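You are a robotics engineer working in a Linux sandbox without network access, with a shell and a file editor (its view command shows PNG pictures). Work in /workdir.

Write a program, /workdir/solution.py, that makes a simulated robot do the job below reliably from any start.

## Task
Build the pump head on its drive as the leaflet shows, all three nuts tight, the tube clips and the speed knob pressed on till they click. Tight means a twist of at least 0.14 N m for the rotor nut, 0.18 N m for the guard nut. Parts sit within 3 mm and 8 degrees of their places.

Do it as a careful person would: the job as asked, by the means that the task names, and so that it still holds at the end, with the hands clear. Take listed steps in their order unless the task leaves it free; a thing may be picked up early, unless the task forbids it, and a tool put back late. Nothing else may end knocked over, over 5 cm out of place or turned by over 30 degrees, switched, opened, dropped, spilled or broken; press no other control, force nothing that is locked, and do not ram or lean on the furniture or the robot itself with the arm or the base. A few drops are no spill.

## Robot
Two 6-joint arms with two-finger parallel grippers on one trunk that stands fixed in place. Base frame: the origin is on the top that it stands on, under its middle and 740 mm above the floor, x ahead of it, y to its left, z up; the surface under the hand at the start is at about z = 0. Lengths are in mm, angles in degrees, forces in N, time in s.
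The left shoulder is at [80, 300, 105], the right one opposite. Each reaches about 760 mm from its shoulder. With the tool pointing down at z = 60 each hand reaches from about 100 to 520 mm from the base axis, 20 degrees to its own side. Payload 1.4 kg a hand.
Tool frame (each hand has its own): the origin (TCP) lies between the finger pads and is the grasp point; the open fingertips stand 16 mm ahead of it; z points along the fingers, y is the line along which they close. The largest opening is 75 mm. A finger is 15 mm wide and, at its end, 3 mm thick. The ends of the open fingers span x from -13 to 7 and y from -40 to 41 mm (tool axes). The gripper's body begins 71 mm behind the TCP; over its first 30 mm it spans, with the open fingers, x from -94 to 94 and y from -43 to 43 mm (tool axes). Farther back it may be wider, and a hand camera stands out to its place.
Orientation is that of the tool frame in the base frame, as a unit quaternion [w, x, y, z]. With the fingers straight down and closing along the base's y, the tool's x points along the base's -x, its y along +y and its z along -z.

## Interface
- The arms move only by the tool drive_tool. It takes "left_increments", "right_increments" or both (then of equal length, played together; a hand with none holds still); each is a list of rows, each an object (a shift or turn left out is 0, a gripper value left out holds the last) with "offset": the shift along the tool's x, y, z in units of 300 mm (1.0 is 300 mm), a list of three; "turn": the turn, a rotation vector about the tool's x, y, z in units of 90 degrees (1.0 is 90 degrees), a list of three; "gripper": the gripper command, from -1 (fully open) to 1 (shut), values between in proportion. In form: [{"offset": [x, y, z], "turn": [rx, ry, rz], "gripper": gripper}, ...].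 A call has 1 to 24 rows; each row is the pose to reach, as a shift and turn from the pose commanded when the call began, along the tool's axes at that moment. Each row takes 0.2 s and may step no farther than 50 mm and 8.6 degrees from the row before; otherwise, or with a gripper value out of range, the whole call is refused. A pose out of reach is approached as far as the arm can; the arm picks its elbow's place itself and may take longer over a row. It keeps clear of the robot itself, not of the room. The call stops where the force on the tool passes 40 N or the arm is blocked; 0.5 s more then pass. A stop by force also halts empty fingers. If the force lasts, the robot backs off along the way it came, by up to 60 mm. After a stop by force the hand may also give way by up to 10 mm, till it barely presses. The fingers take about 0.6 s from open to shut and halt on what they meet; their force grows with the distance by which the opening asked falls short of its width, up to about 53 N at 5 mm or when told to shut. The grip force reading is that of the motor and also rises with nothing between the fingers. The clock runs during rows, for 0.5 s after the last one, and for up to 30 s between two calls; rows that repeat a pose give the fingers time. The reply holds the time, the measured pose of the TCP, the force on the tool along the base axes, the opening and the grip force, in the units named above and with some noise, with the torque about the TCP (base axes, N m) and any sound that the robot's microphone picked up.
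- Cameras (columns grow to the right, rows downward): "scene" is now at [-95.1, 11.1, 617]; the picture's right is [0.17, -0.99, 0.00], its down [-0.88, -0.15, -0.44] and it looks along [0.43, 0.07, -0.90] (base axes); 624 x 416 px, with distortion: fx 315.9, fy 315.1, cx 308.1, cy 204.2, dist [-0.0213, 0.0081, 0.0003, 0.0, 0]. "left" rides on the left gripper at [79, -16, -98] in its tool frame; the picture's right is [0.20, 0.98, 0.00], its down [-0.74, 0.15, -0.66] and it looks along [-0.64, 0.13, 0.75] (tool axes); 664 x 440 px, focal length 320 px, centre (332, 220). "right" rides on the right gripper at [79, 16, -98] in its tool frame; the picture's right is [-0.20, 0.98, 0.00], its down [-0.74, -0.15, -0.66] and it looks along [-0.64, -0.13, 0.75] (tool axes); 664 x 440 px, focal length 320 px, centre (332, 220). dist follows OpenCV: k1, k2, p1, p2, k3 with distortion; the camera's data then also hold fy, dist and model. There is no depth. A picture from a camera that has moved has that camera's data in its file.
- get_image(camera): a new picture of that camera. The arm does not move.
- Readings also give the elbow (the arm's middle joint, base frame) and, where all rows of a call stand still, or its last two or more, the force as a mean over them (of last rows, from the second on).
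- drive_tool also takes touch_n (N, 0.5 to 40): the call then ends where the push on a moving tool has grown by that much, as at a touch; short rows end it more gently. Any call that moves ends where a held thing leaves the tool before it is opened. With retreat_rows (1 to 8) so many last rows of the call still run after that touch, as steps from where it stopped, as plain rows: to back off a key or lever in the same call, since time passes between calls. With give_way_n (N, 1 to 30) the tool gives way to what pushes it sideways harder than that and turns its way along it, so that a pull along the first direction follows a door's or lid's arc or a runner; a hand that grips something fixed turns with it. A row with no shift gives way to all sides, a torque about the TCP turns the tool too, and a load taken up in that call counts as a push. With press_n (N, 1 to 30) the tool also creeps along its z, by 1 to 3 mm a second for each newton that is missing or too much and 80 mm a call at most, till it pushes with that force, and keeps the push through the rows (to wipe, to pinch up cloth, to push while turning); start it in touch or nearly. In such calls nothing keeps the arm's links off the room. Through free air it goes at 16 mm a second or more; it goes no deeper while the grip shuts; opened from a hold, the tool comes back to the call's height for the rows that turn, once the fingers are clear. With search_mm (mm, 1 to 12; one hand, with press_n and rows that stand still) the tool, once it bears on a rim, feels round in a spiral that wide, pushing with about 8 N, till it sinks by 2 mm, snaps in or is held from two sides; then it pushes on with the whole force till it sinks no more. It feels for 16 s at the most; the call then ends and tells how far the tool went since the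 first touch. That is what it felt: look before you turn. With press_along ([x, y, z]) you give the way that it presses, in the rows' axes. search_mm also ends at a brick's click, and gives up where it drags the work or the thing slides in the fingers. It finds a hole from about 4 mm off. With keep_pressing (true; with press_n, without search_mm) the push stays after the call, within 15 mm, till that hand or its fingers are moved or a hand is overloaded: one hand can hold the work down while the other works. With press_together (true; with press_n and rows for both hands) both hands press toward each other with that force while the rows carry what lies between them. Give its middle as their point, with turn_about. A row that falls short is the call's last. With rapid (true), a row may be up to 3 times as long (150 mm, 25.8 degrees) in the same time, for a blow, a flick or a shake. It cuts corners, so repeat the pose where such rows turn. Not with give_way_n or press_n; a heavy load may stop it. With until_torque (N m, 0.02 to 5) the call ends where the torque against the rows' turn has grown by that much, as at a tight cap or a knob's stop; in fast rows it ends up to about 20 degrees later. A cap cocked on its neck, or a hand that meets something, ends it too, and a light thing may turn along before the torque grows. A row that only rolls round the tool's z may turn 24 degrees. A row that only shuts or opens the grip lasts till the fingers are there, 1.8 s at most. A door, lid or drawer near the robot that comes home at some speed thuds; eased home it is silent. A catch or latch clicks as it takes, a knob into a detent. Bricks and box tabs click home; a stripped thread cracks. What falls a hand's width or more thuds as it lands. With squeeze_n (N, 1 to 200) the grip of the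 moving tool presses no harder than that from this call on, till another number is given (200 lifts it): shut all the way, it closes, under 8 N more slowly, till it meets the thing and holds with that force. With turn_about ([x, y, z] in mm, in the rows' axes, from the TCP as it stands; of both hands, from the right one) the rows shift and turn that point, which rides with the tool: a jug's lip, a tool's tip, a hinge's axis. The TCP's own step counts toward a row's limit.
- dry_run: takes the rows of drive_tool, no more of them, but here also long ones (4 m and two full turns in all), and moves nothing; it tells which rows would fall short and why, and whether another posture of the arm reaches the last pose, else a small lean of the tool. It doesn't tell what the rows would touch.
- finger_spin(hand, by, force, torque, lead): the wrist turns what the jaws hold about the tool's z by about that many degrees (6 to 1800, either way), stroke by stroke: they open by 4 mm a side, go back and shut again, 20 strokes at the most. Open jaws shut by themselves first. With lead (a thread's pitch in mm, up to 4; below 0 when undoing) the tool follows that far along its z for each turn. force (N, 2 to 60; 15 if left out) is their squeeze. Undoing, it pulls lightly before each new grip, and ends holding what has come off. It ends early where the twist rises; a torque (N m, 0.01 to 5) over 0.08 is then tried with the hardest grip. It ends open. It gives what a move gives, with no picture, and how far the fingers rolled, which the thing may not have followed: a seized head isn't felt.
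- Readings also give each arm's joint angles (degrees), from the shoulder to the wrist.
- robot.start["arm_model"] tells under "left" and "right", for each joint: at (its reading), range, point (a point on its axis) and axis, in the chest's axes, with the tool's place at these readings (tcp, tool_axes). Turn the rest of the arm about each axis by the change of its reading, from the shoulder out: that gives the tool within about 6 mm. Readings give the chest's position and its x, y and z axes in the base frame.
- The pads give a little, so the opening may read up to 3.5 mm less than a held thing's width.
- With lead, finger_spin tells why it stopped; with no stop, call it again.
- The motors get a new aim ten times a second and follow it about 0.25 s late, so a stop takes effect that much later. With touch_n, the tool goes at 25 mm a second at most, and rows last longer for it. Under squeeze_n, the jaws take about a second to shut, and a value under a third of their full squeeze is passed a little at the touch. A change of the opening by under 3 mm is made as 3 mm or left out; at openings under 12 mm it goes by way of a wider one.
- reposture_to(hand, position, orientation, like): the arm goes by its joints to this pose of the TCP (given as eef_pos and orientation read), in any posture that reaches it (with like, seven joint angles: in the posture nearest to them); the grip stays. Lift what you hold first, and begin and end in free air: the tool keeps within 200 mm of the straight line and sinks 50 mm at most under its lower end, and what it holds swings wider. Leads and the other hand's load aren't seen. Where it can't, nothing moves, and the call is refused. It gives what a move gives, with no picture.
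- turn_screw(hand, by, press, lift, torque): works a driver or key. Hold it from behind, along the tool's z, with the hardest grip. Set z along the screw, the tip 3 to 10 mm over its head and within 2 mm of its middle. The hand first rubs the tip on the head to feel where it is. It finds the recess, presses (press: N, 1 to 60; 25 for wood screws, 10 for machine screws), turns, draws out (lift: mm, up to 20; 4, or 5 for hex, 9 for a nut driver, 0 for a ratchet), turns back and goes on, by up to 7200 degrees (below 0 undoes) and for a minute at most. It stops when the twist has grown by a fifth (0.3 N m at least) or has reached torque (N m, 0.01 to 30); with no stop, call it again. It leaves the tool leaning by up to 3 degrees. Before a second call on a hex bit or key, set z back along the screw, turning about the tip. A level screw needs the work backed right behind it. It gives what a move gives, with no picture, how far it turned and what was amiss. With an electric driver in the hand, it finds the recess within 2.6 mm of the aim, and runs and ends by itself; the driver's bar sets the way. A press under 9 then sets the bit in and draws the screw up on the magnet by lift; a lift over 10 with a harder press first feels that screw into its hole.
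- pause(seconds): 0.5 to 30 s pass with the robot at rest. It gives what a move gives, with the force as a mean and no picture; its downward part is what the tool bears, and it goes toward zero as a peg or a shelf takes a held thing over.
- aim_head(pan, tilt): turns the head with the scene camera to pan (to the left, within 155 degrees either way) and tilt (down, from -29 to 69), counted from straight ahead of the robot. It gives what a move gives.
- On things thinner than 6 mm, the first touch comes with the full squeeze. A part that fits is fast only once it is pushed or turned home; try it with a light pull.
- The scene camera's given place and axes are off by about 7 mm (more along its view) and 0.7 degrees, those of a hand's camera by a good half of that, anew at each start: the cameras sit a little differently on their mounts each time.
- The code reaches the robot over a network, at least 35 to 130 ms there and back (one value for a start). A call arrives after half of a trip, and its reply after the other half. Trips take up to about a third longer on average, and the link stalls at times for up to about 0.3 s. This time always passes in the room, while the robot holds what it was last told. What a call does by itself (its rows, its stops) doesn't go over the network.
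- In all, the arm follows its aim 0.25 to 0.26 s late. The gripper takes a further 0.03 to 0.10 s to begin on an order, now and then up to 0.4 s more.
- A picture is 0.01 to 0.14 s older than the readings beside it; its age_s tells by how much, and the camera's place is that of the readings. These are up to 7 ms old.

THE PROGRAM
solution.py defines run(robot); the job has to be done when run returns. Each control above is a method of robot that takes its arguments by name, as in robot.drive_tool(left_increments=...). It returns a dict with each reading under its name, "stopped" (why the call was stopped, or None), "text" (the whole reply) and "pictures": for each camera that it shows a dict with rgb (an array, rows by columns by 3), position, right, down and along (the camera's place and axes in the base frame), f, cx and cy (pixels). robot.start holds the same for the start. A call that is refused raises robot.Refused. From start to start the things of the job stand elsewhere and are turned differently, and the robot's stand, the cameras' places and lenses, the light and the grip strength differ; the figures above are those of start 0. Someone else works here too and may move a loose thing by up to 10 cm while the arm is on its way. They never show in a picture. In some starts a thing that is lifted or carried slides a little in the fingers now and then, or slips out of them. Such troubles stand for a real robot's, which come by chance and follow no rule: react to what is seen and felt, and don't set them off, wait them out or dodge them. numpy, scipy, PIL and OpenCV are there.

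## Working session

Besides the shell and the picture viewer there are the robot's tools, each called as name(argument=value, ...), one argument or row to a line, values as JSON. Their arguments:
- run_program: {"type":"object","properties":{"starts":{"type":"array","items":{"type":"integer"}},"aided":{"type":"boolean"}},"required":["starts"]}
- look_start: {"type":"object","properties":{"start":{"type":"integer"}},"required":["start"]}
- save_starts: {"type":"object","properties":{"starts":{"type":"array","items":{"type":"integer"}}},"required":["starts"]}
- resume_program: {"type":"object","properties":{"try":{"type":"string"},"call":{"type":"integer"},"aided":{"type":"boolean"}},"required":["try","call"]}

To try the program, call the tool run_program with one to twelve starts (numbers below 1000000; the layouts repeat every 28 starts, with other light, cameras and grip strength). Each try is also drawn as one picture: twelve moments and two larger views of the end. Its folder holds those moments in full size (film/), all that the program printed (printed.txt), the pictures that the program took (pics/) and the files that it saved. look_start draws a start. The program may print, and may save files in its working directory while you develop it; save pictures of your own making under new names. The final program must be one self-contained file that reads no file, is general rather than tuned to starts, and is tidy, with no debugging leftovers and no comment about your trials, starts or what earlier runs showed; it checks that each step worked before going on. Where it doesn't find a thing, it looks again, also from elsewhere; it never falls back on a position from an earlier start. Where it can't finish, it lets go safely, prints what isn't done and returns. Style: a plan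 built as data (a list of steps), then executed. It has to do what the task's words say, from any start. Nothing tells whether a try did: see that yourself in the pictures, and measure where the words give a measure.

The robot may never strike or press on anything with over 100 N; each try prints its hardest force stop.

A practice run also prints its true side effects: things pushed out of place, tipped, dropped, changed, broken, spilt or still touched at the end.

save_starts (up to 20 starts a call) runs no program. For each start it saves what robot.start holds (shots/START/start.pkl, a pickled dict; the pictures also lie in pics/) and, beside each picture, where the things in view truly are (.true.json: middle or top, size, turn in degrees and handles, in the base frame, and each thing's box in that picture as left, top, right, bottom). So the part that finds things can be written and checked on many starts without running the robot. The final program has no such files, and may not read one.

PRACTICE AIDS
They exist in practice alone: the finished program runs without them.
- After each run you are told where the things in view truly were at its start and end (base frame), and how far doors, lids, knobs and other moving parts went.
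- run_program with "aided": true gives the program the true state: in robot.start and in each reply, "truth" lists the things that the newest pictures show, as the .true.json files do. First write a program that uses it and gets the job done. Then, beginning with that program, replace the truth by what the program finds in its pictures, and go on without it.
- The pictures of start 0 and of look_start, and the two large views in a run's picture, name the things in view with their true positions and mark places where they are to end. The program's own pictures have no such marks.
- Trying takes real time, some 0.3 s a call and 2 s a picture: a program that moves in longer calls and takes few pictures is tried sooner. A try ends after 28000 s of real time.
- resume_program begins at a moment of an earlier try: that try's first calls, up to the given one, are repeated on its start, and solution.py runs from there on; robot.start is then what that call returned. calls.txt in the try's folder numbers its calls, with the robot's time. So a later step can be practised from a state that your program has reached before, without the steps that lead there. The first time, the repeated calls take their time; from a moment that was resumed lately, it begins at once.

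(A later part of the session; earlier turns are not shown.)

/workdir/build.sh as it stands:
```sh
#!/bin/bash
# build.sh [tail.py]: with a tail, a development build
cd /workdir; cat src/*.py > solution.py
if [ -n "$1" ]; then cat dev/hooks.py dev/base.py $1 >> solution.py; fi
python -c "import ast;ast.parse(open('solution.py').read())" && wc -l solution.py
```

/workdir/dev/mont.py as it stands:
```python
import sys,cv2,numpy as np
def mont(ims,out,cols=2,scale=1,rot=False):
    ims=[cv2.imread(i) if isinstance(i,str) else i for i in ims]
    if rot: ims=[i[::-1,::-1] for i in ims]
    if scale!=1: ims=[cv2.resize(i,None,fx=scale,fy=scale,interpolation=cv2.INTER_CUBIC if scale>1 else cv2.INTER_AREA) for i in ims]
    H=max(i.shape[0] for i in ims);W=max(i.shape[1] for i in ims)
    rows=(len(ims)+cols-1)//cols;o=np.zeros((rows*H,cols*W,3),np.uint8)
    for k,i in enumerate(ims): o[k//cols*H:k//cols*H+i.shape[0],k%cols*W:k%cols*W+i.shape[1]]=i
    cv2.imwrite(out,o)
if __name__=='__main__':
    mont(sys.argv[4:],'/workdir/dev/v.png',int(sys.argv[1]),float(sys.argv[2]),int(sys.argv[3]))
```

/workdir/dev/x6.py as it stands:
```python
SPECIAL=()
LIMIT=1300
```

```bash
cd /workdir && cat src/f_arm.py src/j_carry.py
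```

```text
# ---------------------------------------------------------------- the arms

class Setback(Exception):
    """An action has not worked out and is to be tried afresh."""


class DriveMoved(Setback):
    """The drive is not where it was."""


OPEN = 75.0
ROW_STEP, ROW_TURN, ROWS = 46.0, 8.0, 24
PLAY = np.array([0.09, 0.07, 0.09, 0.12, 0.12, 0.15])
COMPLIANCE = np.array([0.72, 0.72, 0.72, 5.2, 5.2, 5.2])
TYPICAL_POSTURE = np.array([0.0, 25, 10, -40, 0, 0])
ARM_ERRORS = (((1, 1, 1, 2.7, 2.7, 2.7), 0), ((0, 0.03, 0.06, 0.1, 0.35, 0), (0, 0.04, 0.1, 0.17, 0.6, 0)),
              ((7, 5, 4, 0.5, 0.5, 0.1), 0), (PLAY, 0), ((3, 3, 3, 0.4, 0.4, 0.4), 0))
PRELOAD = np.array([0.7, 1.0, 1.3, 1.2, 1.0, 1.0])


class Link:
    """The calls to the robot, and its newest readings."""

    def __init__(self, robot):
        self.robot, self.readings, self.sounds = robot, robot.start, []

    def call(self, name, **arguments):
        try:
            reply = getattr(self.robot, name)(**arguments)
        except self.robot.Refused as refusal:
            raise Setback(f"{name} was refused: {refusal}") from refusal
        if "left_eef_pos" in reply:
            self.readings = reply
        if reply.get("heard"):
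            self.sounds.append(str(reply["heard"]))
        return reply

    def picture(self, camera):
        return Picture(self.call("get_image", camera=camera)["pictures"][camera])


def paced(poses, speed):
    """Shares of a path for rows that start and end gently."""
    distances, angles = gap(poses[:-1], poses[1:])
    effort = np.r_[0, np.cumsum(np.maximum(distances / ROW_STEP, angles / ROW_TURN) + 1e-6)]
    steps = np.r_[0.5, np.ones(max(int(np.ceil(effort[-1] / speed - 0.9)), 0)), 0.4]
    return np.interp(np.cumsum(steps) / steps.sum() * effort[-1], effort, np.arange(len(poses)))


def along(path, places):
    return np.stack([np.interp(places, np.arange(len(path)), column) for column in np.transpose(path)], axis=-1)


class Arm:
    """One arm. Joint angles are those that it reads; poses are true ones, as far as the filter knows them."""

    def __init__(self, link, filter_, hand):
        self.link, self.filter, self.hand = link, filter_, hand
        self.offset, self.flex, self.base, self.play, self.mount = (filter_.add(*error) for error in ARM_ERRORS)
        self.given_mount = inv(self.read_pose()) @ Picture(link.readings["pictures"][hand]).given_pose
        self.command, self.lag = self.read_pose(), np.zeros(6)
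        self.joints = joint_angles(hand, self.command)
        self.held = self.grasp = self.taken_at = None
        self.barred = []

    def doubt(self):
        """Takes the arm's errors to be as uncertain as at first."""
        for block, (sigmas, _) in zip((self.offset, self.flex, self.base, self.play, self.mount), ARM_ERRORS):
            self.filter.renew(block, np.diag(np.square(sigmas)), self.filter.mean[block].copy())

    def reading(self, name):
        return self.link.readings[f"{self.hand}_{name}"]

    def read_pose(self):
        w, x, y, z = self.reading("orientation")
        return frame(Rotation.from_quat([x, y, z, w]).as_matrix(), self.reading("eef_pos"))

    @property
    def opening(self):
        return float(self.reading("opening"))

    @property
    def aim(self):
        """The joint angles at which the present command would come to rest in free air."""
        return joint_angles(self.hand, self.command) + self.lag

    def _error(self, joints):
        mean = self.filter.mean
        return mean[self.offset] + mean[self.play] + mean[self.flex] * gravity_torques(joints)

    def _footing(self):
        base = shift(*arm_base(self.hand))
        return Estimate.exact(base) @ self.filter.twist(self.base) @ Estimate.exact(inv(base))

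    def frames(self, joints):
        return self._footing().pose @ np.array(link_frames(self.hand, joints + self._error(joints)))

    def solve(self, poses, rounds=1):
        """The joint angles for poses; each round follows the arm's sag more closely."""
        true = joint_angles(self.hand, inv(self._footing().pose) @ poses)
        joints = true - self._error(TYPICAL_POSTURE)
        for _ in range(rounds):
            joints = true - self._error(joints)
        return joints

    def locate(self):
        frames = link_frames(self.hand, self.joints + self._error(self.joints))
        turns = np.array([adjoint(inv(frames[6]) @ frames[i])[:, 3 + JOINT_AXES[i]] for i in range(6)]).T
        slope = np.zeros((6, STATES))
        slope[:, self.offset] = slope[:, self.play] = turns
        slope[:, self.flex] = turns * gravity_torques(self.joints)
        return self._footing() @ Estimate(frames[6], slope)

    @property
    def pose(self):
        return self.frames(self.joints)[6]

    def lens(self):
        """The camera in the tool's frame."""
        return Estimate.exact(self.given_mount) @ self.filter.twist(self.mount)

    def camera(self):
        return self.locate() @ self.lens()

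    def picture(self):
        picture = self.link.picture(self.hand)
        self.joints = joint_angles(self.hand, picture.given_pose @ inv(self.given_mount))
        return picture

    def lose(self):
        thing, self.held = self.held, None
        thing.set_loose()
        return thing

    def balls(self, joints, opening, load=None):
        """Balls that fill the hand with its load, the wrist, and the forearm with the upper arm."""
        frames = self.frames(joints)
        hand = hand_balls(self.hand, opening)
        groups = [(6, hand if load is None else np.concatenate([hand, load]))] + list(LINK_BALLS.items())
        return [np.concatenate([apply(frames[link], balls[:, :3]),
                                np.broadcast_to(balls[:, 3:], frames.shape[1:-2] + (len(balls), 1))], axis=-1)
                for link, balls in groups]

    def _increments(self, poses):
        return [{"offset": (twist[:3] / 300).tolist(), "turn": (twist[3:] / 90).tolist()}
                for twist in to_twist(inv(self.command) @ poses)]

    def admits(self, rows):
        """Asks the robot whether it would let the arm through these rows, and bars the first that it wouldn't."""
        rows = np.asarray(rows)[np.unique(np.linspace(0, len(rows) - 1, ROWS).round().astype(int))]
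        increments = self._increments(tool_pose(self.hand, rows - self.lag))
        objection = re.search(r"\(row (\d+): the arm would meet", self.link.call("dry_run", **{f"{self.hand}_increments": increments})["text"])
        if objection:
            self.barred.append(rows[int(objection.group(1)) - 1])
        return not objection

    def play_rows(self, rows, opening=None, **options):
        """Runs rows of joint angles; tells whether all of them ran. A row that falls short is a setback."""
        if joint_room(np.asarray(rows)).min() < -12:
            raise Setback("a move is out of the arm's reach")
        poses = tool_pose(self.hand, np.asarray(rows) - self.lag)
        for first in range(0, len(poses), ROWS):
            some = poses[first:first + ROWS]
            increments = self._increments(some)
            if opening is not None:
                increments[0]["gripper"] = float(np.clip(1 - 2 * opening / OPEN, -1, 1))
            reply = self.link.call("drive_tool", **{f"{self.hand}_increments": increments}, **options)
            before, self.command = self.joints, some[-1]
            self.joints = joint_angles(self.hand, self.read_pose())
            self.filter.fade(self.play, 0.95 * np.exp(-np.abs(self.joints - before).max() / 15), PLAY)
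            short = any("out of reach" in key for key in reply)
            if short or reply["stopped"]:
                self.command, self.lag = self.read_pose(), np.zeros(6)
            if short:
                self.barred.append(self.joints)
                raise Setback("the arm fell short of a pose")
            if self.held and "left the tool" in str(reply["stopped"]):
                raise Setback(f"the {self.lose().name} has slipped out of the fingers")
            if reply["stopped"]:
                return False
        return True

    def rows_through(self, waypoints, speed=1.0):
        """Rows from the present aim through joint angles, slowing down at each of them."""
        rows, start = [], self.aim
        for end in waypoints:
            path = np.linspace(start, end, 40)
            rows.extend(along(path, paced(tool_pose(self.hand, path), speed)))
            start = end
        return rows

    def move(self, waypoints, opening=None, speed=1.0):
        if not self.play_rows(self.rows_through(waypoints, speed), opening):
            raise Setback("the arm met something on its way")

    def line_rows(self, goal, step):
        """Rows on the straight way from the present aim to a pose."""
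        start = self.frames(self.aim)[6]
        distance, angle = gap(start, goal)
        count = int(max(distance / step, angle / (ROW_TURN * min(step / 15, 1)))) + 1
        rows = self.solve(np.array([blend(start, goal, (i + 1) / count) for i in range(count)]))
        if joint_room(rows).min() < 0:
            raise Setback("a straight move is out of the arm's reach")
        return rows

    def slide(self, goal, step=12.0, opening=None):
        if not self.play_rows(self.line_rows(goal, step), opening):
            raise Setback("the hand met something")

    def rise(self, height):
        """Goes straight up by a height, or by as much of it as is in reach."""
        poses = raised(self.pose, np.arange(3, height + 1, 3))
        in_reach = np.cumprod(joint_room(self.solve(poses)) > 1.5).sum()
        if in_reach:
            self.slide(poses[in_reach - 1], 12)

    def pushing(self, poses, force):
        """The joint angles to aim at for the soft arm to stay at poses while it pushes down with a force."""
        joints = self.solve(poses)
        frames = link_frames(self.hand, joints)
        torques = [np.sum(np.cross(frames[6][..., :3, 3] - link[..., :3, 3], -1e-3 * force * UP) * link[..., :3, axis], axis=-1)
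                   for link, axis in zip(frames, JOINT_AXES)]
        return joints + COMPLIANCE * np.stack(torques, axis=-1)

    def grip(self, opening, squeeze=200):
        self.play_rows([self.aim], opening, squeeze_n=squeeze)

    def settle(self, goal, point=(0, 0, 8), tolerance=0.5, tries=4):
        """Comes down onto a pose with the friction of every joint taken up the same way, and learns what is left."""
        joints, above = self.solve(np.array([goal, raised(goal, 7)]))
        rise = np.nan_to_num(above - joints)
        preload = np.where(rise < -0.15, -1, 1) * np.maximum(np.abs(rise), PRELOAD)
        if joint_room(joints) < 0:
            raise Setback("a pose is out of the arm's reach")
        for _ in range(tries):
            rows = self.rows_through([joints + preload], 0.5) + [joints + preload * share for share in (0.7, 0.45, 0.2, 0)]
            if not self.play_rows(rows):
                raise Setback("the hand met something")
            miss = apply(self.pose, point) - apply(goal, point)
            good = norm(miss * (1, 1, 0.4)) < tolerance and gap(self.pose, goal)[1] < 1.5 * tolerance
            self.lag = self.lag + (self.joints - joints) * (1.0 if good else 0.85)
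            if good:
                break
        return miss


# ---------------------------------------------------------------- choosing grasps

Site = namedtuple("Site", "pose heights gaps tipping cost")
Hold = namedtuple("Hold", "cost turn gap lean")
Leg = namedtuple("Leg", "arm grasp take put site skew", defaults=[0])
LIFT = (0, 5, 20, 45)
LEG_COST = 25.0
GAPS = (7, 3, 1.5)
LOWEST = np.array([(87, 0, -108, 19), (-84, 0, -46, 11), (4, 0, 12, 1.5), (-4, 0, 12, 1.5)])


def posture_costs(arm, poses, heights):
    """Costs of tool poses that are left straight upward, from the joints' room and the bench top alone."""
    above = (apply(poses, LOWEST[:, :3])[..., 2] - LOWEST[:, 3]).min(axis=-1)
    clear, room = (above > 0.8) & (poses[..., 2, 2] < -0.3), np.zeros(above.shape)
    room[clear] = joint_room(arm.solve(raised(poses[clear], np.array([[0], [heights[-1]]])), 0)).min(axis=0)
    tilt = np.degrees(np.arctan2(-poses[..., 2, 0], -poses[..., 2, 2]))
    costs = (np.maximum(16 - room, 0) ** 2 / 25 + np.maximum(8 - room, 0) ** 2 + ((tilt - 10) / 16) ** 2
             + (np.degrees(poses[..., 2, 1]) / 8) ** 2)
    return np.where(room > 2, costs, np.inf)


def crowding_costs(space, poses, heights, opening):
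    room = space.room(space.arm.solve(raised(poses[None], np.array(heights, float)[:, None])), opening, far=10)
    costs = 12 * np.exp((0.8 - room[1:].min(axis=0)) / 2) + 3 * np.exp((0.8 - room[0]) / 1.5) + 40 * np.maximum(0.5 - room.min(axis=0), 0)
    return np.where(room.min(axis=0) > -1.5, costs, np.inf)


def best_hold(space, site, turns, grasp_pose, width):
    """The best of a thing's like turns for a grasp at a site, and how far the fingers can open there."""
    poses = site.pose @ turns @ grasp_pose
    costs = posture_costs(space.arm, poses, site.heights)
    some = np.argsort(costs)[:np.isfinite(costs).sum()]
    best = Hold(np.inf, None, 0, 0)
    for extra, gap_ in enumerate(site.gaps):
        some = some[costs[some] + 4 * extra < best.cost]
        if len(some):
            total = costs[some] + 4 * extra + crowding_costs(space, poses[some], site.heights, min(width + 2 * gap_, OPEN))
            if total.min() < best.cost:
                best = Hold(total.min(), turns[some[total.argmin()]], gap_, 0)
    return best


class CarryPlanner:
    """Finds the grasps that bring a thing from one site to another, by way of resting sites if need be."""

    def __init__(self, bench, thing, sites):
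        self.kind, self.sites = thing.kind, sites
        self.spaces = [bench.space(arm, [thing], alone=True) for arm in bench.arms]
        grasps_ = self.kind.grasps
        self.own_costs = np.array([grasp.cost for grasp in grasps_], float)
        poses = np.array([grasp.pose for grasp in grasps_])
        self.costs = np.array([[posture_costs(arm, site.pose @ self.kind.turns[:, None] @ poses, site.heights).min(axis=0)
                                for arm in bench.arms] for site in sites])
        self.extra = np.zeros(self.costs.shape)
        for arm, shunned in thing.shunned:
            distances, angles = gap(shunned, sites[0].pose @ self.kind.turns[:, None] @ poses)
            self.extra[0, bench.arms.index(arm)] += 12 * np.exp(-(distances / 6 + angles / 15).min(axis=0))
        self.costs += self.extra
        self.holds = {}
        index = {(tuple(apply(grasp.pose, (0, 10, 0)).round(2) - grasp.pose[:3, 3].round(2)), tuple(grasp.point),
                  round(norm(grasp.pose[:3, 3] - grasp.point)), grasp.tilt): i for i, grasp in enumerate(grasps_)}
        self.leaned = {lean: np.array([index.get(key[:3] + (wrap(key[3] + lean),), i) for key, i in index.items()])
                       for lean in (0, -10, 10, -20, 20, -30, 30)}

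    def _put_costs(self):
        """For each site, arm and grasp the cost of letting go there, and the lean with which the thing is let go."""
        leans = np.array(list(self.leaned))
        tipping = np.array([site.tipping for site in self.sites])[:, None, None]
        costs = np.array([np.where(abs(lean) <= tipping, self.costs[:, :, others] + abs(lean) / 5, np.inf)
                          for lean, others in self.leaned.items()])
        return costs.min(axis=0) + self.own_costs, leans[costs.argmin(axis=0)]

    def _check(self, key):
        site, arm, index = key
        grasp = self.kind.grasps[index]
        self.holds[key] = best_hold(self.spaces[arm], self.sites[site], self.kind.turns, grasp.pose, grasp.width)
        self.costs[key] = self.holds[key].cost + self.extra[key]

    def first_leg(self):
        """The first leg of the cheapest way and that way's cost; clearances are checked only where it leads."""
        while True:
            put, leans = self._put_costs()
            count = len(self.sites)
            legs = (self.costs.reshape(count, 1, -1) + put.reshape(1, count, -1))
            weights = legs.min(axis=2) + LEG_COST + np.array([site.cost for site in self.sites])
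            lengths, before = dijkstra(weights, indices=0, return_predecessors=True)
            if not np.isfinite(lengths[-1]):
                return None, np.inf
            way = [count - 1]
            while way[0]:
                way.insert(0, before[way[0]])
            keys = []
            for source, target in zip(way, way[1:]):
                arm, index = np.unravel_index(legs[source, target].argmin(), put.shape[1:])
                lean = leans[target, arm, index]
                keys.append(((source, arm, index), (target, arm, self.leaned[lean][index]), lean))
            unchecked = [key for take, put_, _ in keys for key in (take, put_) if key not in self.holds]
            if not unchecked:
                take, put_, lean = keys[0]
                return Leg(self.spaces[take[1]].arm, take[2], self.holds[take], self.holds[put_]._replace(lean=lean),
                           self.sites[put_[0]]), lengths[-1]
            for key in unchecked:
                self._check(key)


def resting_sites(bench, thing):
    """Free places among the things where a thing may be put down to be grasped afresh, in each way that it can rest."""
    def cells(points):
        return cv2.convexHull(np.int32((points - GRID[0, 0])[:, 1::-1] / CELL))

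    standing = hulls_of([(other.shape, other.pose) for other in bench.placed() if other.name != "rack"] + [(ROBOT, np.eye(4))])
    floor = cv2.fillConvexPoly(np.zeros(GRID.shape[:2], np.uint8), cells(np.concatenate(standing)), 1)
    floor = cv2.dilate(floor, np.ones((21, 21)))
    for hull in hulls_of(bench.bodies([thing]) + [(ROBOT, np.eye(4))]):
        if hull[:, 2].min() < 100:
            cv2.fillConvexPoly(floor, cells(hull), 0)
    room = np.where(GRID[..., 0] > 110, CELL * cv2.distanceTransform(floor, cv2.DIST_L2, 5) - thing.shape.radius, 0)
    left, right = (norm(GRID - arm_base(hand) * (1, 1, 0), axis=-1) for hand in SIDE)
    sites = []
    for reaches in (left, right, np.maximum(left, right) - 90, np.maximum(left, right) - 90):
        costs = np.where(room > 12, np.abs(reaches - 270) / 15 + np.maximum(70 - room, 0) / 6, np.inf)
        if np.isfinite(costs.min()):
            spot = GRID[np.unravel_index(costs.argmin(), costs.shape)]
            room = np.where(norm(GRID - spot, axis=-1) < 60, 0, room)
            sites += [Site(shift(*spot) @ rot_z(yaw) @ resting(thing.shape, rest.turn), LIFT, GAPS, rest.tipping, rest.cost)
                      for rest in thing.kind.rests if rest.cost is not None for yaw in np.arange(0, max(rest.period, 1), 30)]
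    return sites


def skewed(thing, skew):
    """A thing's pose after a turn on the spot."""
    return shift(*thing.centre) @ rot_z(skew) @ shift(*-thing.centre) @ thing.pose


def next_leg(bench, thing, end):
    """The first leg of the best way to a site. As a last resort the fingers come askew and turn the thing as they shut."""
    def plan(skew, rests):
        start = Site(skewed(thing, skew), LIFT, (5 + abs(skew) / 5,) if skew else GAPS, 0, 0)
        leg, cost = CarryPlanner(bench, thing, [start, *rests, end]).first_leg()
        return cost + 1.5 * abs(skew), leg and leg._replace(skew=skew)

    best = plan(0, [])
    if best[0] > 2 * LEG_COST + 8:
        rests = resting_sites(bench, thing)
        for skew in (0, 20, -20, 40, -40):
            if not skew or best[0] > 5 * LEG_COST + abs(skew):
                best = min(best, plan(skew, rests), key=lambda option: option[0])
    note("cost", np.round(best[0]))
    return best[1]
```

```bash
cd /workdir && printf 'SPECIAL=()\nLIMIT=2400\n' > dev/x6.py && ./build.sh dev/x6.py && python -m pyflakes solution.py 2>/dev/null | head
```

```text
2682 solution.py
```

run_program(
  starts=[168,171,173,175,176,179,180,181,185,186,187,189],
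  aided=true,
)

```text
start 168: the program ran to its end; ended at 1946 s after 1307 calls; force stops 0; side effects: none; picture: runs/016_start168/film.png
truly, at the start (base frame, mm): pump drive middle [370.0, 55.0, 57.0], turned 92.0 degrees; pump rotor middle [252.0, 237.0, 17.0], turned 157.0 degrees; rotor plate middle [132.0, 216.0, 4.0], turned -118.0 degrees; tube track middle [414.0, 383.0, 19.0], turned 104.0 degrees; rotor guard middle [244.0, 78.0, 14.0], turned -89.0 degrees; roller middle [187.0, 105.0, 9.0], turned -10.0 degrees; roller middle [522.0, -191.0, 9.0], turned 89.0 degrees; roller middle [426.0, -160.0, 23.0], turned -41.0 degrees; rotor nut middle [343.0, -215.0, 22.0], turned 165.0 degrees; guard nut middle [206.0, -164.0, 8.0], turned 5.0 degrees; guard nut middle [420.0, -295.0, 8.0], turned -171.0 degrees; blue tube clip middle [216.0, -213.0, 8.0], turned 39.0 degrees; red tube clip middle [224.0, -76.0, 8.0], turned -7.0 degrees; speed knob middle [200.0, 6.0, 10.0], turned 170.0 degrees; collection tube middle [385.0, -365.0, 42.0], turned -90.0 degrees; collection tube middle [423.0, -365.0, 42.0], turned -90.0 degrees
truly, at the end (base frame, mm): pump drive middle [370.0, 55.0, 57.0], turned 92.0 degrees; pump rotor middle [361.0, 27.0, 72.0], turned -92.0 degrees; rotor plate middle [360.0, 27.0, 86.0], turned 178.0 degrees; tube track middle [352.0, 27.0, 74.0], turned 92.0 degrees; rotor guard middle [360.0, 27.0, 96.0], turned -88.0 degrees; roller middle [476.0, -36.0, 9.0], turned -14.0 degrees; rotor nut middle [361.0, 27.0, 99.0], turned -74.0 degrees; guard nut middle [362.0, -37.0, 108.0], turned -28.0 degrees; guard nut middle [359.0, 91.0, 108.0], turned -168.0 degrees; blue tube clip middle [423.0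, 3.0, 72.0], turned -89.0 degrees; red tube clip middle [422.0, 55.0, 72.0], turned 93.0 degrees; speed knob middle [408.0, 141.0, 65.0], turned -116.0 degrees; collection tube middle [309.0, -365.0, 42.0], turned -90.0 degrees; collection tube middle [347.0, -365.0, 42.0], turned -90.0 degrees; manifold lid middle [243.0, -590.0, 15.0], turned -90.0 degrees; collection tube middle [385.0, -365.0, 42.0], turned -90.0 degrees
rotor: done
roller 1: done
roller 2: done
roller 3: done
roller 4: the roller 4 has moved
roller 4: the roller 4 has slipped
roller 4: done
plate: done
rotor nut: done
track: done
blue clip: done
red clip: the red clip has slipped out of the fingers
red clip: done
guard: done
guard nut 1: done
guard nut 2: done
knob: done
The pump head is built.

start 171: the program ran to its end; ended at 1266 s after 929 calls; force stops 0; side effects: none; picture: runs/016_start171/film.png
truly, at the start (base frame, mm): pump drive middle [360.0, 110.0, 57.0], turned -89.0 degrees; pump rotor middle [426.0, 285.0, 17.0], turned 19.0 degrees; rotor plate middle [383.0, 515.0, 4.0], turned -82.0 degrees; tube track middle [231.0, 332.0, 19.0], turned -76.0 degrees; rotor guard middle [229.0, 145.0, 14.0], turned -88.0 degrees; roller middle [159.0, 86.0, 9.0], turned -120.0 degrees; roller middle [427.0, -284.0, 9.0], turned -154.0 degrees; roller middle [227.0, -184.0, 9.0], turned -118.0 degrees; roller middle [253.0, -59.0, 9.0], turned -86.0 degrees; rotor nut middle [470.0, -193.0, 22.0], turned -125.0 degrees; guard nut middle [545.0, -194.0, 8.0], turned 79.0 degrees; guard nut middle [375.0, -49.0, 8.0], turned 140.0 degrees; blue tube clip middle [161.0, -144.0, 8.0], turned 150.0 degrees; red tube clip middle [478.0, -255.0, 8.0], turned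 -70.0 degrees; speed knob middle [493.0, -45.0, 13.0], turned -4.0 degrees; collection tube middle [385.0, -365.0, 42.0], turned -90.0 degrees
truly, at the end (base frame, mm): pump drive middle [360.0, 110.0, 57.0], turned -89.0 degrees; pump rotor middle [370.0, 138.0, 72.0], turned 1.0 degrees; rotor plate middle [370.0, 137.0, 86.0], turned -89.0 degrees; tube track middle [378.0, 138.0, 74.0], turned -89.0 degrees; rotor guard middle [370.0, 138.0, 96.0], turned -90.0 degrees; roller middle [352.0, 155.0, 72.0], turned 148.0 degrees; roller middle [352.0, 119.0, 72.0], turned -140.0 degrees; rotor nut middle [370.0, 138.0, 99.0], turned -153.0 degrees; guard nut middle [369.0, 202.0, 108.0], turned 11.0 degrees; guard nut middle [375.0, -49.0, 8.0], turned 140.0 degrees; blue tube clip middle [307.0, 163.0, 72.0], turned 90.0 degrees; red tube clip middle [308.0, 111.0, 72.0], turned 90.0 degrees; speed knob middle [493.0, -45.0, 13.0], turned -4.0 degrees; collection tube middle [309.0, -365.0, 42.0], turned -90.0 degrees; collection tube middle [347.0, -365.0, 42.0], turned -90.0 degrees; manifold lid middle [243.0, -590.0, 15.0], turned -90.0 degrees
rotor: done
roller 1: done
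roller 2: done
roller 3: done
roller 4: done
plate: done
rotor nut: done
track: done
blue clip: done
red clip: done
guard: done
guard nut 1: done
guard nut 2: the guard nut 2 has moved
guard nut 2: the fingers have not closed on the guard nut 2
guard nut 2: the fingers have not closed on the guard nut 2
guard nut 2: the fingers have not closed on the guard nut 2
guard nut 2: the fingers have not closed on the guard nut 2
guard nut 2: the fingers have not closed on the guard nut 2
guard nut 2: the fingers have not closed on the guard nut 2
Not done: guard nut 2, knob

start 173: the program ran to its end; ended at 1676 s after 1138 calls; force stops 0; side effects: none; picture: runs/016_start173/film.png
truly, at the start (base frame, mm): pump drive middle [365.0, -27.0, 57.0], turned -90.0 degrees; pump rotor middle [247.0, 140.0, 17.0], turned 162.0 degrees; rotor plate middle [291.0, 278.0, 4.0], turned 116.0 degrees; tube track middle [480.0, 313.0, 19.0], turned 118.0 degrees; rotor guard middle [228.0, -53.0, 14.0], turned -88.0 degrees; roller middle [262.0, 78.0, 9.0], turned 164.0 degrees; roller middle [459.0, -174.0, 9.0], turned 55.0 degrees; roller middle [446.0, -394.0, 9.0], turned -60.0 degrees; roller middle [472.0, 55.0, 9.0], turned 94.0 degrees; rotor nut middle [489.0, -267.0, 11.0], turned 63.0 degrees; guard nut middle [398.0, -367.0, 13.0], turned -180.0 degrees; guard nut middle [265.0, -312.0, 8.0], turned 175.0 degrees; blue tube clip middle [136.0, -98.0, 8.0], turned 112.0 degrees; red tube clip middle [361.0, -172.0, 8.0], turned -104.0 degrees; speed knob middle [263.0, -217.0, 10.0], turned 72.0 degrees; peg board middle [385.0, -275.0, 11.0], turned -90.0 degrees
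truly, at the end (base frame, mm): pump drive middle [365.0, -27.0, 57.0], turned -90.0 degrees; pump rotor middle [375.0, 0.0, 72.0], turned -89.0 degrees; rotor plate middle [375.0, 0.0, 86.0], turned 92.0 degrees; tube track middle [383.0, 0.0, 74.0], turned -90.0 degrees; rotor guard middle [375.0, -1.0, 96.0], turned -90.0 degrees; roller middle [357.0, 17.0, 72.0], turned 119.0 degrees; roller middle [393.0, -18.0, 72.0], turned 54.0 degrees; roller middle [357.0, -19.0, 72.0], turned -46.0 degrees; rotor nut middle [375.0, 0.0, 99.0], turned 66.0 degrees; guard nut middle [375.0, -64.0, 108.0], turned -19.0 degrees; guard nut middle [375.0, 64.0, 108.0], turned 137.0 degrees; blue tube clip middle [313.0, 26.0, 72.0], turned 90.0 degrees; red tube clip middle [313.0, -26.0, 72.0], turned 89.0 degrees; speed knob middle [325.0, -112.0, 65.0], turned 102.0 degrees; collection tube middle [309.0, -465.0, 42.0], turned -90.0 degrees; collection tube middle [347.0, -465.0, 42.0], turned -90.0 degrees
rotor: done
roller 1: done
roller 2: done
roller 3: done
roller 4: done
plate: done
rotor nut: done
track: done
blue clip: done
red clip: the robot's own body is in the arm's way
red clip: the robot's own body is in the arm's way
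red clip: done
guard: done
guard nut 1: done
guard nut 2: the guard nut 2 has slipped out of the fingers
guard nut 2: done
knob: done
The pump head is built.

start 175: the program ran to its end; ended at 1745 s after 1154 calls; force stops 0; side effects: none; picture: runs/016_start175/film.png
truly, at the start (base frame, mm): pump drive middle [358.0, -18.0, 57.0], turned -56.0 degrees; pump rotor middle [79.0, -89.0, 17.0], turned -71.0 degrees; rotor plate middle [115.0, 58.0, 4.0], turned -14.0 degrees; tube track middle [198.0, 208.0, 19.0], turned -117.0 degrees; rotor guard middle [265.0, -133.0, 14.0], turned -46.0 degrees; roller middle [319.0, -257.0, 9.0], turned 154.0 degrees; roller middle [640.0, -138.0, 9.0], turned 50.0 degrees; roller middle [353.0, -303.0, 9.0], turned -19.0 degrees; roller middle [421.0, -206.0, 9.0], turned 155.0 degrees; rotor nut middle [484.0, -138.0, 8.0], turned -128.0 degrees; guard nut middle [376.0, -240.0, 8.0], turned -21.0 degrees; guard nut middle [508.0, -358.0, 8.0], turned 147.0 degrees; blue tube clip middle [683.0, -214.0, 8.0], turned -34.0 degrees; red tube clip middle [431.0, -265.0, 8.0], turned -126.0 degrees; speed knob middle [454.0, -327.0, 10.0], turned 121.0 degrees; peg board middle [537.0, -205.0, 11.0], turned -45.0 degrees
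truly, at the end (base frame, mm): pump drive middle [359.0, -18.0, 57.0], turned -56.0 degrees; pump rotor middle [352.0, 11.0, 72.0], turned 32.0 degrees; rotor plate middle [352.0, 10.0, 86.0], turned 32.0 degrees; tube track middle [359.0, 15.0, 74.0], turned -56.0 degrees; rotor guard middle [351.0, 10.0, 96.0], turned -56.0 degrees; roller middle [376.0, 5.0, 72.0], turned 23.0 degrees; roller middle [327.0, 16.0, 72.0], turned -123.0 degrees; roller middle [346.0, -14.0, 72.0], turned -82.0 degrees; rotor nut middle [352.0, 11.0, 99.0], turned -33.0 degrees; guard nut middle [387.0, -43.0, 108.0], turned -120.0 degrees; guard nut middle [316.0, 64.0, 108.0], turned 88.0 degrees; blue tube clip middle [286.0, -2.0, 72.0], turned 124.0 degrees; red tube clip middle [315.0, -45.0, 72.0], turned 123.0 degrees; speed knob middle [372.0, -110.0, 65.0], turned 4.0 degrees; guard rest middle [265.0, -133.0, 5.0], turned -47.0 degrees
rotor: done
roller 1: done
roller 2: done
roller 3: done
roller 4: done
plate: done
rotor nut: done
track: done
blue clip: done
red clip: the drive has moved
red clip: done
guard: done
guard nut 1: done
guard nut 2: done
knob: done
The pump head is built.

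start 176: the program ran to its end; ended at 2402 s after 1606 calls; force stops 1, the hardest at 40 N; side effects: none; picture: runs/016_start176/film.png
truly, at the start (base frame, mm): pump drive middle [365.0, 115.0, 57.0], turned -88.0 degrees; pump rotor middle [180.0, 243.0, 17.0], turned 27.0 degrees; rotor plate middle [247.0, 358.0, 4.0], turned 50.0 degrees; tube track middle [404.0, 330.0, 19.0], turned -168.0 degrees; rotor guard middle [215.0, 113.0, 14.0], turned -83.0 degrees; roller middle [243.0, -96.0, 9.0], turned 83.0 degrees; roller middle [353.0, -289.0, 9.0], turned -180.0 degrees; roller middle [534.0, -157.0, 9.0], turned 72.0 degrees; roller middle [492.0, -229.0, 9.0], turned -40.0 degrees; rotor nut middle [183.0, -20.0, 8.0], turned 159.0 degrees; guard nut middle [366.0, -70.0, 8.0], turned -173.0 degrees; guard nut middle [189.0, -145.0, 8.0], turned -51.0 degrees; blue tube clip middle [270.0, -41.0, 8.0], turned -1.0 degrees; red tube clip middle [191.0, -78.0, 8.0], turned -77.0 degrees; speed knob middle [474.0, 39.0, 10.0], turned 177.0 degrees; collection tube middle [385.0, -365.0, 42.0], turned -90.0 degrees
truly, at the end (base frame, mm): pump drive middle [365.0, 114.0, 57.0], turned -88.0 degrees; pump rotor middle [374.0, 142.0, 72.0], turned -3.0 degrees; rotor plate middle [374.0, 142.0, 86.0], turned -3.0 degrees; tube track middle [383.0, 143.0, 74.0], turned -88.0 degrees; rotor guard middle [374.0, 142.0, 96.0], turned -89.0 degrees; roller middle [358.0, 161.0, 72.0], turned -168.0 degrees; roller middle [356.0, 126.0, 72.0], turned -23.0 degrees; rotor nut middle [374.0, 142.0, 99.0], turned 160.0 degrees; guard nut middle [376.0, 78.0, 108.0], turned -172.0 degrees; guard nut middle [372.0, 206.0, 108.0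], turned -49.0 degrees; blue tube clip middle [312.0, 166.0, 72.0], turned 93.0 degrees; red tube clip middle [313.0, 114.0, 72.0], turned 91.0 degrees; speed knob middle [474.0, 39.0, 10.0], turned 177.0 degrees; collection tube middle [309.0, -365.0, 42.0], turned -90.0 degrees; collection tube middle [347.0, -365.0, 42.0], turned -90.0 degrees; manifold lid middle [243.0, -590.0, 15.0], turned -90.0 degrees
rotor: done
roller 1: done
roller 2: a move is out of the arm's reach
roller 2: the drive has moved
roller 2: the arm met something on its way
roller 2: done
roller 3: done
roller 4: done
plate: done
rotor nut: done
track: done
blue clip: done
red clip: done
guard: done
guard nut 1: done
guard nut 2: done
knob: the knob was not found
knob: the knob is nowhere to be seen
knob: the knob is nowhere to be seen
knob: the knob is nowhere to be seen
ts}, **options)
  File "solution.py", line 2591, in call
    if DEV.t>LIMIT: raise RuntimeError('dev time limit')
                    ^^^^^^^^^^^^^^^^^^^^^^^^^^^^^^^^^^^^
RuntimeError: dev time limit

start 179: the program ran to its end; ended at 1869 s after 1239 calls; force stops 0; side effects: none; picture: runs/016_start179/film.png
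truly, at the start (base frame, mm): pump drive middle [408.0, 74.0, 57.0], turned -86.0 degrees; pump rotor middle [212.0, 221.0, 17.0], turned -18.0 degrees; rotor plate middle [392.0, 264.0, 4.0], turned 168.0 degrees; tube track middle [370.0, 410.0, 19.0], turned 104.0 degrees; rotor guard middle [263.0, 79.0, 14.0], turned -90.0 degrees; roller middle [448.0, -185.0, 23.0], turned -43.0 degrees; roller middle [242.0, -285.0, 9.0], turned -101.0 degrees; roller middle [553.0, -177.0, 9.0], turned -13.0 degrees; roller middle [353.0, -234.0, 23.0], turned -97.0 degrees; rotor nut middle [288.0, -63.0, 8.0], turned -109.0 degrees; guard nut middle [466.0, -232.0, 13.0], turned 110.0 degrees; guard nut middle [337.0, -169.0, 22.0], turned -10.0 degrees; blue tube clip middle [174.0, -110.0, 8.0], turned 147.0 degrees; red tube clip middle [437.0, -78.0, 8.0], turned -80.0 degrees; speed knob middle [319.0, -288.0, 10.0], turned 96.0 degrees; collection tube middle [385.0, -365.0, 42.0], turned -90.0 degrees
truly, at the end (base frame, mm): pump drive middle [408.0, 75.0, 57.0], turned -86.0 degrees; pump rotor middle [416.0, 103.0, 72.0], turned 94.0 degrees; rotor plate middle [415.0, 103.0, 86.0], turned 94.0 degrees; tube track middle [425.0, 103.0, 74.0], turned -86.0 degrees; rotor guard middle [416.0, 102.0, 96.0], turned -86.0 degrees; roller middle [400.0, 84.0, 72.0], turned -25.0 degrees; roller middle [397.0, 119.0, 72.0], turned -61.0 degrees; roller middle [434.0, 86.0, 72.0], turned -72.0 degrees; rotor nut middle [416.0, 103.0, 99.0], turned 57.0 degrees; guard nut middle [411.0, 167.0, 108.0], turned -115.0 degrees; guard nut middle [421.0, 39.0, 108.0], turned -69.0 degrees; blue tube clip middle [352.0, 124.0, 72.0], turned 93.0 degrees; red tube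 clip middle [356.0, 72.0, 72.0], turned 92.0 degrees; speed knob middle [375.0, -13.0, 65.0], turned 145.0 degrees; collection tube middle [309.0, -365.0, 42.0], turned -90.0 degrees; collection tube middle [347.0, -365.0, 42.0], turned -90.0 degrees
rotor: done
roller 1: the roller 1 has moved
roller 1: done
roller 2: done
roller 3: done
roller 4: done
plate: done
rotor nut: the rotor nut has moved
rotor nut: the rotor nut has slipped
rotor nut: done
track: done
blue clip: done
red clip: done
guard: done
guard nut 1: the guard nut 1 has slipped out of the fingers
guard nut 1: no grasp brings the guard nut 1 to its seat
guard nut 1: done
guard nut 2: done
knob: done
The pump head is built.

start 180: the program ran to its end; ended at 1576 s after 1074 calls; force stops 0; side effects: none; picture: runs/016_start180/film.png
truly, at the start (base frame, mm): pump drive middle [363.0, 32.0, 57.0], turned -85.0 degrees; pump rotor middle [175.0, 262.0, 17.0], turned 100.0 degrees; rotor plate middle [94.0, 22.0, 4.0], turned 22.0 degrees; tube track middle [543.0, 302.0, 19.0], turned -100.0 degrees; rotor guard middle [209.0, -9.0, 14.0], turned -80.0 degrees; roller middle [250.0, -393.0, 9.0], turned 30.0 degrees; roller middle [217.0, -152.0, 9.0], turned -49.0 degrees; roller middle [261.0, -167.0, 9.0], turned 4.0 degrees; roller middle [425.0, -367.0, 9.0], turned 26.0 degrees; rotor nut middle [356.0, -359.0, 13.0], turned 3.0 degrees; guard nut middle [237.0, -286.0, 8.0], turned -104.0 degrees; guard nut middle [264.0, -124.0, 8.0], turned -76.0 degrees; blue tube clip middle [351.0, -121.0, 8.0], turned 77.0 degrees; red tube clip middle [101.0, -99.0, 8.0], turned -85.0 degrees; speed knob middle [362.0, -249.0, 24.0], turned 175.0 degrees; peg board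 middle [385.0, -275.0, 11.0], turned -90.0 degrees
truly, at the end (base frame, mm): pump drive middle [363.0, 32.0, 57.0], turned -85.0 degrees; pump rotor middle [371.0, 60.0, 72.0], turned 4.0 degrees; rotor plate middle [371.0, 60.0, 86.0], turned 94.0 degrees; tube track middle [380.0, 61.0, 74.0], turned -85.0 degrees; rotor guard middle [371.0, 60.0, 96.0], turned -85.0 degrees; roller middle [354.0, 41.0, 72.0], turned 110.0 degrees; roller middle [352.0, 76.0, 72.0], turned 37.0 degrees; rotor nut middle [371.0, 60.0, 99.0], turned 57.0 degrees; guard nut middle [365.0, 124.0, 108.0], turned -150.0 degrees; guard nut middle [377.0, -4.0, 108.0], turned -115.0 degrees; blue tube clip middle [307.0, 81.0, 72.0], turned 95.0 degrees; red tube clip middle [311.0, 29.0, 72.0], turned 95.0 degrees; speed knob middle [331.0, -56.0, 65.0], turned 105.0 degrees; collection tube middle [309.0, -465.0, 42.0], turned -90.0 degrees; collection tube middle [347.0, -465.0, 42.0], turned -90.0 degrees; collection tube middle [385.0, -465.0, 42.0], turned -90.0 degrees
rotor: the robot's own body is in the arm's way
rotor: the fingers came down on something near the rotor
rotor: done
roller 1: done
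roller 2: done
roller 3: done
roller 4: done
plate: the robot's own body is in the arm's way
plate: done
rotor nut: done
track: done
blue clip: done
red clip: done
guard: done
guard nut 1: done
guard nut 2: done
knob: done
The pump head is built.

start 181: the program ran to its end; ended at 1583 s after 1077 calls; force stops 0; side effects: none; picture: runs/016_start181/film.png
truly, at the start (base frame, mm): pump drive middle [355.0, -50.0, 57.0], turned 93.0 degrees; pump rotor middle [369.0, 168.0, 17.0], turned -99.0 degrees; rotor plate middle [182.0, 132.0, 4.0], turned -108.0 degrees; tube track middle [515.0, 300.0, 19.0], turned 46.0 degrees; rotor guard middle [232.0, -20.0, 14.0], turned -90.0 degrees; roller middle [190.0, -75.0, 9.0], turned -110.0 degrees; roller middle [181.0, 61.0, 9.0], turned -140.0 degrees; roller middle [400.0, -194.0, 9.0], turned 14.0 degrees; roller middle [197.0, -257.0, 9.0], turned 102.0 degrees; rotor nut middle [184.0, -20.0, 8.0], turned -76.0 degrees; guard nut middle [418.0, -353.0, 12.0], turned 124.0 degrees; guard nut middle [254.0, -228.0, 8.0], turned -96.0 degrees; blue tube clip middle [293.0, -396.0, 8.0], turned 158.0 degrees; red tube clip middle [556.0, -334.0, 8.0], turned -177.0 degrees; speed knob middle [279.0, -316.0, 13.0], turned 114.0 degrees; peg board middle [385.0, -275.0, 11.0], turned -90.0 degrees
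truly, at the end (base frame, mm): pump drive middle [355.0, -50.0, 57.0], turned 93.0 degrees; rotor plate middle [346.0, -78.0, 86.0], turned -179.0 degrees; tube track middle [337.0, -78.0, 74.0], turned 93.0 degrees; rotor guard middle [346.0, -78.0, 96.0], turned -87.0 degrees; roller middle [329.0, -96.0, 72.0], turned 175.0 degrees; rotor nut middle [346.0, -78.0, 99.0], turned 151.0 degrees; guard nut middle [343.0, -14.0, 108.0], turned 144.0 degrees; guard nut middle [350.0, -141.0, 108.0], turned -156.0 degrees; blue tube clip middle [410.0, -100.0, 72.0], turned -87.0 degrees; red tube clip middle [407.0, -48.0, 72.0], turned 91.0 degrees; speed knob middle [391.0, 37.0, 65.0], turned -97.0 degrees; collection tube middle [309.0, -465.0, 42.0], turned -90.0 degrees; collection tube middle [347.0, -465.0, 42.0], turned -90.0 degrees; collection tube middle [385.0, -465.0, 42.0], turned -90.0 degrees; tube holder middle [385.0, -465.0, 17.0], turned -90.0 degrees; collection tube middle [423.0, -465.0, 42.0], turned -90.0 degrees
rotor: done
roller 1: done
roller 2: done
roller 3: done
roller 4: done
plate: done
rotor nut: done
track: done
blue clip: the arm fell short of a pose
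blue clip: done
red clip: done
guard: done
guard nut 1: done
guard nut 2: done
knob: done
The pump head is built.

start 185: the program ran to its end; ended at 1546 s after 1039 calls; force stops 0; side effects: none; picture: runs/016_start185/film.png
truly, at the start (base frame, mm): pump drive middle [396.0, 110.0, 57.0], turned -80.0 degrees; pump rotor middle [317.0, 504.0, 17.0], turned -22.0 degrees; rotor plate middle [228.0, 359.0, 4.0], turned 103.0 degrees; tube track middle [527.0, 416.0, 19.0], turned -24.0 degrees; rotor guard middle [210.0, 52.0, 14.0], turned -92.0 degrees; roller middle [288.0, 85.0, 9.0], turned -7.0 degrees; roller middle [214.0, 48.0, 13.0], turned 113.0 degrees; roller middle [276.0, -87.0, 9.0], turned -153.0 degrees; roller middle [473.0, -268.0, 10.0], turned -1.0 degrees; rotor nut middle [347.0, -280.0, 8.0], turned -13.0 degrees; guard nut middle [405.0, -261.0, 8.0], turned 114.0 degrees; guard nut middle [212.0, -224.0, 8.0], turned -40.0 degrees; blue tube clip middle [579.0, -177.0, 8.0], turned 13.0 degrees; red tube clip middle [158.0, -157.0, 8.0], turned -107.0 degrees; speed knob middle [232.0, -161.0, 10.0], turned 104.0 degrees; collection tube middle [385.0, -365.0, 42.0], turned -90.0 degrees
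truly, at the end (base frame, mm): pump drive middle [396.0, 110.0, 57.0], turned -80.0 degrees; pump rotor middle [402.0, 138.0, 72.0], turned 8.0 degrees; rotor plate middle [402.0, 138.0, 86.0], turned -173.0 degrees; tube track middle [410.0, 140.0, 74.0], turned -81.0 degrees; rotor guard middle [401.0, 139.0, 96.0], turned -81.0 degrees; roller middle [382.0, 153.0, 72.0], turned 75.0 degrees; roller middle [387.0, 118.0, 72.0], turned -161.0 degrees; rotor nut middle [401.0, 139.0, 99.0], turned 132.0 degrees; guard nut middle [412.0, 76.0, 108.0], turned -142.0 degrees; guard nut middle [391.0, 202.0, 108.0], turned -4.0 degrees; blue tube clip middle [336.0, 154.0, 72.0], turned 99.0 degrees; red tube clip middle [345.0, 103.0, 72.0], turned 99.0 degrees; speed knob middle [371.0, 20.0, 65.0], turned 52.0 degrees; collection tube middle [309.0, -365.0, 42.0], turned -90.0 degrees; collection tube middle [347.0, -365.0, 42.0], turned -90.0 degrees; manifold lid middle [243.0, -590.0, 15.0], turned -90.0 degrees
rotor: done
roller 1: done
roller 2: done
roller 3: done
roller 4: done
plate: done
rotor nut: done
track: done
blue clip: done
red clip: done
guard: done
guard nut 1: done
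guard nut 2: done
knob: done
The pump head is built.

start 186: the program ran to its end; ended at 1615 s after 1118 calls; force stops 0; side effects: none; picture: runs/016_start186/film.png
truly, at the start (base frame, mm): pump drive middle [346.0, 21.0, 57.0], turned -90.0 degrees; pump rotor middle [198.0, 264.0, 17.0], turned 109.0 degrees; rotor plate middle [167.0, 350.0, 4.0], turned 24.0 degrees; tube track middle [374.0, 296.0, 19.0], turned -90.0 degrees; rotor guard middle [204.0, -17.0, 14.0], turned -81.0 degrees; roller middle [111.0, -16.0, 9.0], turned 20.0 degrees; roller middle [150.0, 127.0, 9.0], turned 108.0 degrees; roller middle [372.0, 168.0, 9.0], turned -5.0 degrees; roller middle [406.0, -276.0, 23.0], turned 13.0 degrees; rotor nut middle [276.0, -320.0, 8.0], turned -2.0 degrees; guard nut middle [184.0, -145.0, 8.0], turned 81.0 degrees; guard nut middle [466.0, -226.0, 8.0], turned -173.0 degrees; blue tube clip middle [541.0, -256.0, 8.0], turned -18.0 degrees; red tube clip middle [336.0, -129.0, 8.0], turned -42.0 degrees; speed knob middle [122.0, -107.0, 10.0], turned 160.0 degrees; collection tube middle [411.0, -415.0, 42.0], turned -90.0 degrees
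truly, at the end (base frame, mm): pump drive middle [346.0, 21.0, 57.0], turned -90.0 degrees; pump rotor middle [356.0, 48.0, 72.0], turned -2.0 degrees; rotor plate middle [356.0, 48.0, 86.0], turned -92.0 degrees; tube track middle [365.0, 48.0, 74.0], turned -90.0 degrees; rotor guard middle [356.0, 49.0, 96.0], turned -90.0 degrees; roller middle [338.0, 31.0, 72.0], turned 31.0 degrees; roller middle [339.0, 66.0, 72.0], turned -115.0 degrees; roller middle [373.0, 30.0, 72.0], turned 99.0 degrees; rotor nut middle [356.0, 49.0, 99.0], turned 104.0 degrees; guard nut middle [356.0, 113.0, 108.0], turned 30.0 degrees; guard nut middle [356.0, -15.0, 108.0], turned -155.0 degrees; blue tube clip middle [294.0, 74.0, 72.0], turned 89.0 degrees; red tube clip middle [294.0, 22.0, 72.0], turned 89.0 degrees; speed knob middle [306.0, -63.0, 65.0], turned 7.0 degrees; collection tube middle [259.0, -415.0, 42.0], turned -90.0 degrees; collection tube middle [297.0, -415.0, 42.0], turned -90.0 degrees
rotor: done
roller 1: done
roller 2: done
roller 3: done
roller 4: done
plate: the arm fell short of a pose
plate: done
rotor nut: done
track: done
blue clip: done
red clip: done
guard: done
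guard nut 1: done
guard nut 2: done
knob: done
The pump head is built.

start 187: the program ran to its end; ended at 1705 s after 1163 calls; force stops 0; side effects: none; picture: runs/016_start187/film.png
truly, at the start (base frame, mm): pump drive middle [365.0, 73.0, 57.0], turned -90.0 degrees; pump rotor middle [325.0, 241.0, 17.0], turned -119.0 degrees; rotor plate middle [171.0, 228.0, 4.0], turned -63.0 degrees; tube track middle [348.0, 385.0, 19.0], turned -125.0 degrees; rotor guard middle [241.0, 73.0, 14.0], turned -91.0 degrees; roller middle [300.0, -303.0, 9.0], turned 139.0 degrees; roller middle [149.0, 68.0, 9.0], turned -23.0 degrees; roller middle [471.0, 32.0, 9.0], turned -164.0 degrees; roller middle [367.0, -116.0, 23.0], turned -2.0 degrees; rotor nut middle [208.0, -161.0, 8.0], turned -109.0 degrees; guard nut middle [514.0, -230.0, 8.0], turned -47.0 degrees; guard nut middle [252.0, -40.0, 8.0], turned -55.0 degrees; blue tube clip middle [181.0, -41.0, 8.0], turned -8.0 degrees; red tube clip middle [358.0, -288.0, 8.0], turned 3.0 degrees; speed knob middle [295.0, -85.0, 13.0], turned 179.0 degrees; collection tube middle [385.0, -365.0, 42.0], turned -90.0 degrees
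truly, at the end (base frame, mm): pump drive middle [365.0, 73.0, 57.0], turned -90.0 degrees; pump rotor middle [375.0, 100.0, 72.0], turned -178.0 degrees; rotor plate middle [375.0, 99.0, 86.0], turned -88.0 degrees; tube track middle [384.0, 100.0, 74.0], turned -90.0 degrees; rotor guard middle [375.0, 99.0, 96.0], turned -90.0 degrees; roller middle [358.0, 82.0, 72.0], turned -178.0 degrees; roller middle [357.0, 117.0, 72.0], turned -22.0 degrees; rotor nut middle [375.0, 100.0, 99.0], turned -34.0 degrees; guard nut middle [375.0, 164.0, 108.0], turned -82.0 degrees; guard nut middle [375.0, 36.0, 108.0], turned -158.0 degrees; blue tube clip middle [313.0, 126.0, 72.0], turned 89.0 degrees; red tube clip middle [313.0, 74.0, 72.0], turned 89.0 degrees; speed knob middle [325.0, -12.0, 65.0], turned 56.0 degrees; collection tube middle [309.0, -365.0, 42.0], turned -90.0 degrees; collection tube middle [347.0, -365.0, 42.0], turned -90.0 degrees; manifold lid middle [243.0, -590.0, 15.0], turned -90.0 degrees
rotor: done
roller 1: done
roller 2: done
roller 3: done
roller 4: done
plate: done
rotor nut: done
track: done
blue clip: done
red clip: done
guard: done
guard nut 1: done
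guard nut 2: done
knob: done
The pump head is built.

start 189: the program ran to its end; ended at 414 s after 265 calls; force stops 0; side effects: none; picture: runs/016_start189/film.png
truly, at the start (base frame, mm): pump drive middle [384.0, 140.0, 57.0], turned 74.0 degrees; pump rotor middle [168.0, 321.0, 17.0], turned 98.0 degrees; tube track middle [483.0, 398.0, 19.0], turned -25.0 degrees; rotor guard middle [236.0, 125.0, 14.0], turned -90.0 degrees; roller middle [362.0, -175.0, 23.0], turned 64.0 degrees; roller middle [288.0, -306.0, 9.0], turned -56.0 degrees; roller middle [465.0, -262.0, 10.0], turned -3.0 degrees; roller middle [335.0, -96.0, 9.0], turned -164.0 degrees; rotor nut middle [245.0, -24.0, 8.0], turned 126.0 degrees; guard nut middle [206.0, -126.0, 8.0], turned -38.0 degrees; guard nut middle [411.0, -276.0, 8.0], turned 18.0 degrees; blue tube clip middle [612.0, -179.0, 8.0], turned -54.0 degrees; red tube clip middle [247.0, -209.0, 8.0], turned -38.0 degrees; speed knob middle [519.0, -245.0, 10.0], turned 134.0 degrees; collection tube middle [385.0, -365.0, 42.0], turned -90.0 degrees; collection tube middle [423.0, -365.0, 42.0], turned -90.0 degrees
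truly, at the end (base frame, mm): pump drive middle [384.0, 140.0, 57.0], turned 74.0 degrees; pump rotor middle [167.0, 326.0, 17.0], turned 94.0 degrees; rotor plate middle [262.0, 451.0, 4.0], turned 12.0 degrees; tube track middle [483.0, 398.0, 19.0], turned -25.0 degrees; rotor guard middle [236.0, 125.0, 14.0], turned -90.0 degrees; roller middle [362.0, -175.0, 23.0], turned 64.0 degrees; roller middle [288.0, -306.0, 9.0], turned -56.0 degrees; roller middle [465.0, -262.0, 10.0], turned -3.0 degrees; roller middle [335.0, -96.0, 9.0], turned -164.0 degrees; rotor nut middle [245.0, -24.0, 8.0], turned 126.0 degrees; guard nut middle [206.0, -126.0, 8.0], turned -38.0 degrees; guard nut middle [411.0, -276.0, 8.0], turned 18.0 degrees; blue tube clip middle [612.0, -179.0, 8.0], turned -54.0 degrees; red tube clip middle [247.0, -209.0, 8.0], turned -38.0 degrees; speed knob middle [519.0, -245.0, 10.0], turned 134.0 degrees; collection tube middle [309.0, -365.0, 42.0], turned -90.0 degrees
rotor: the rotor can't reach its seat with this grasp
rotor: the rotor can't reach its seat with this grasp
rotor: the rotor can't reach its seat with this grasp
rotor: the rotor can't reach its seat with this grasp
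rotor: the rotor can't reach its seat with this grasp
rotor: the rotor can't reach its seat with this grasp
rotor: the rotor can't reach its seat with this grasp
Not done: rotor, roller 1, roller 2, roller 3, roller 4, plate, rotor nut, track, blue clip, red clip, guard, guard nut 1, guard nut 2, knob
```

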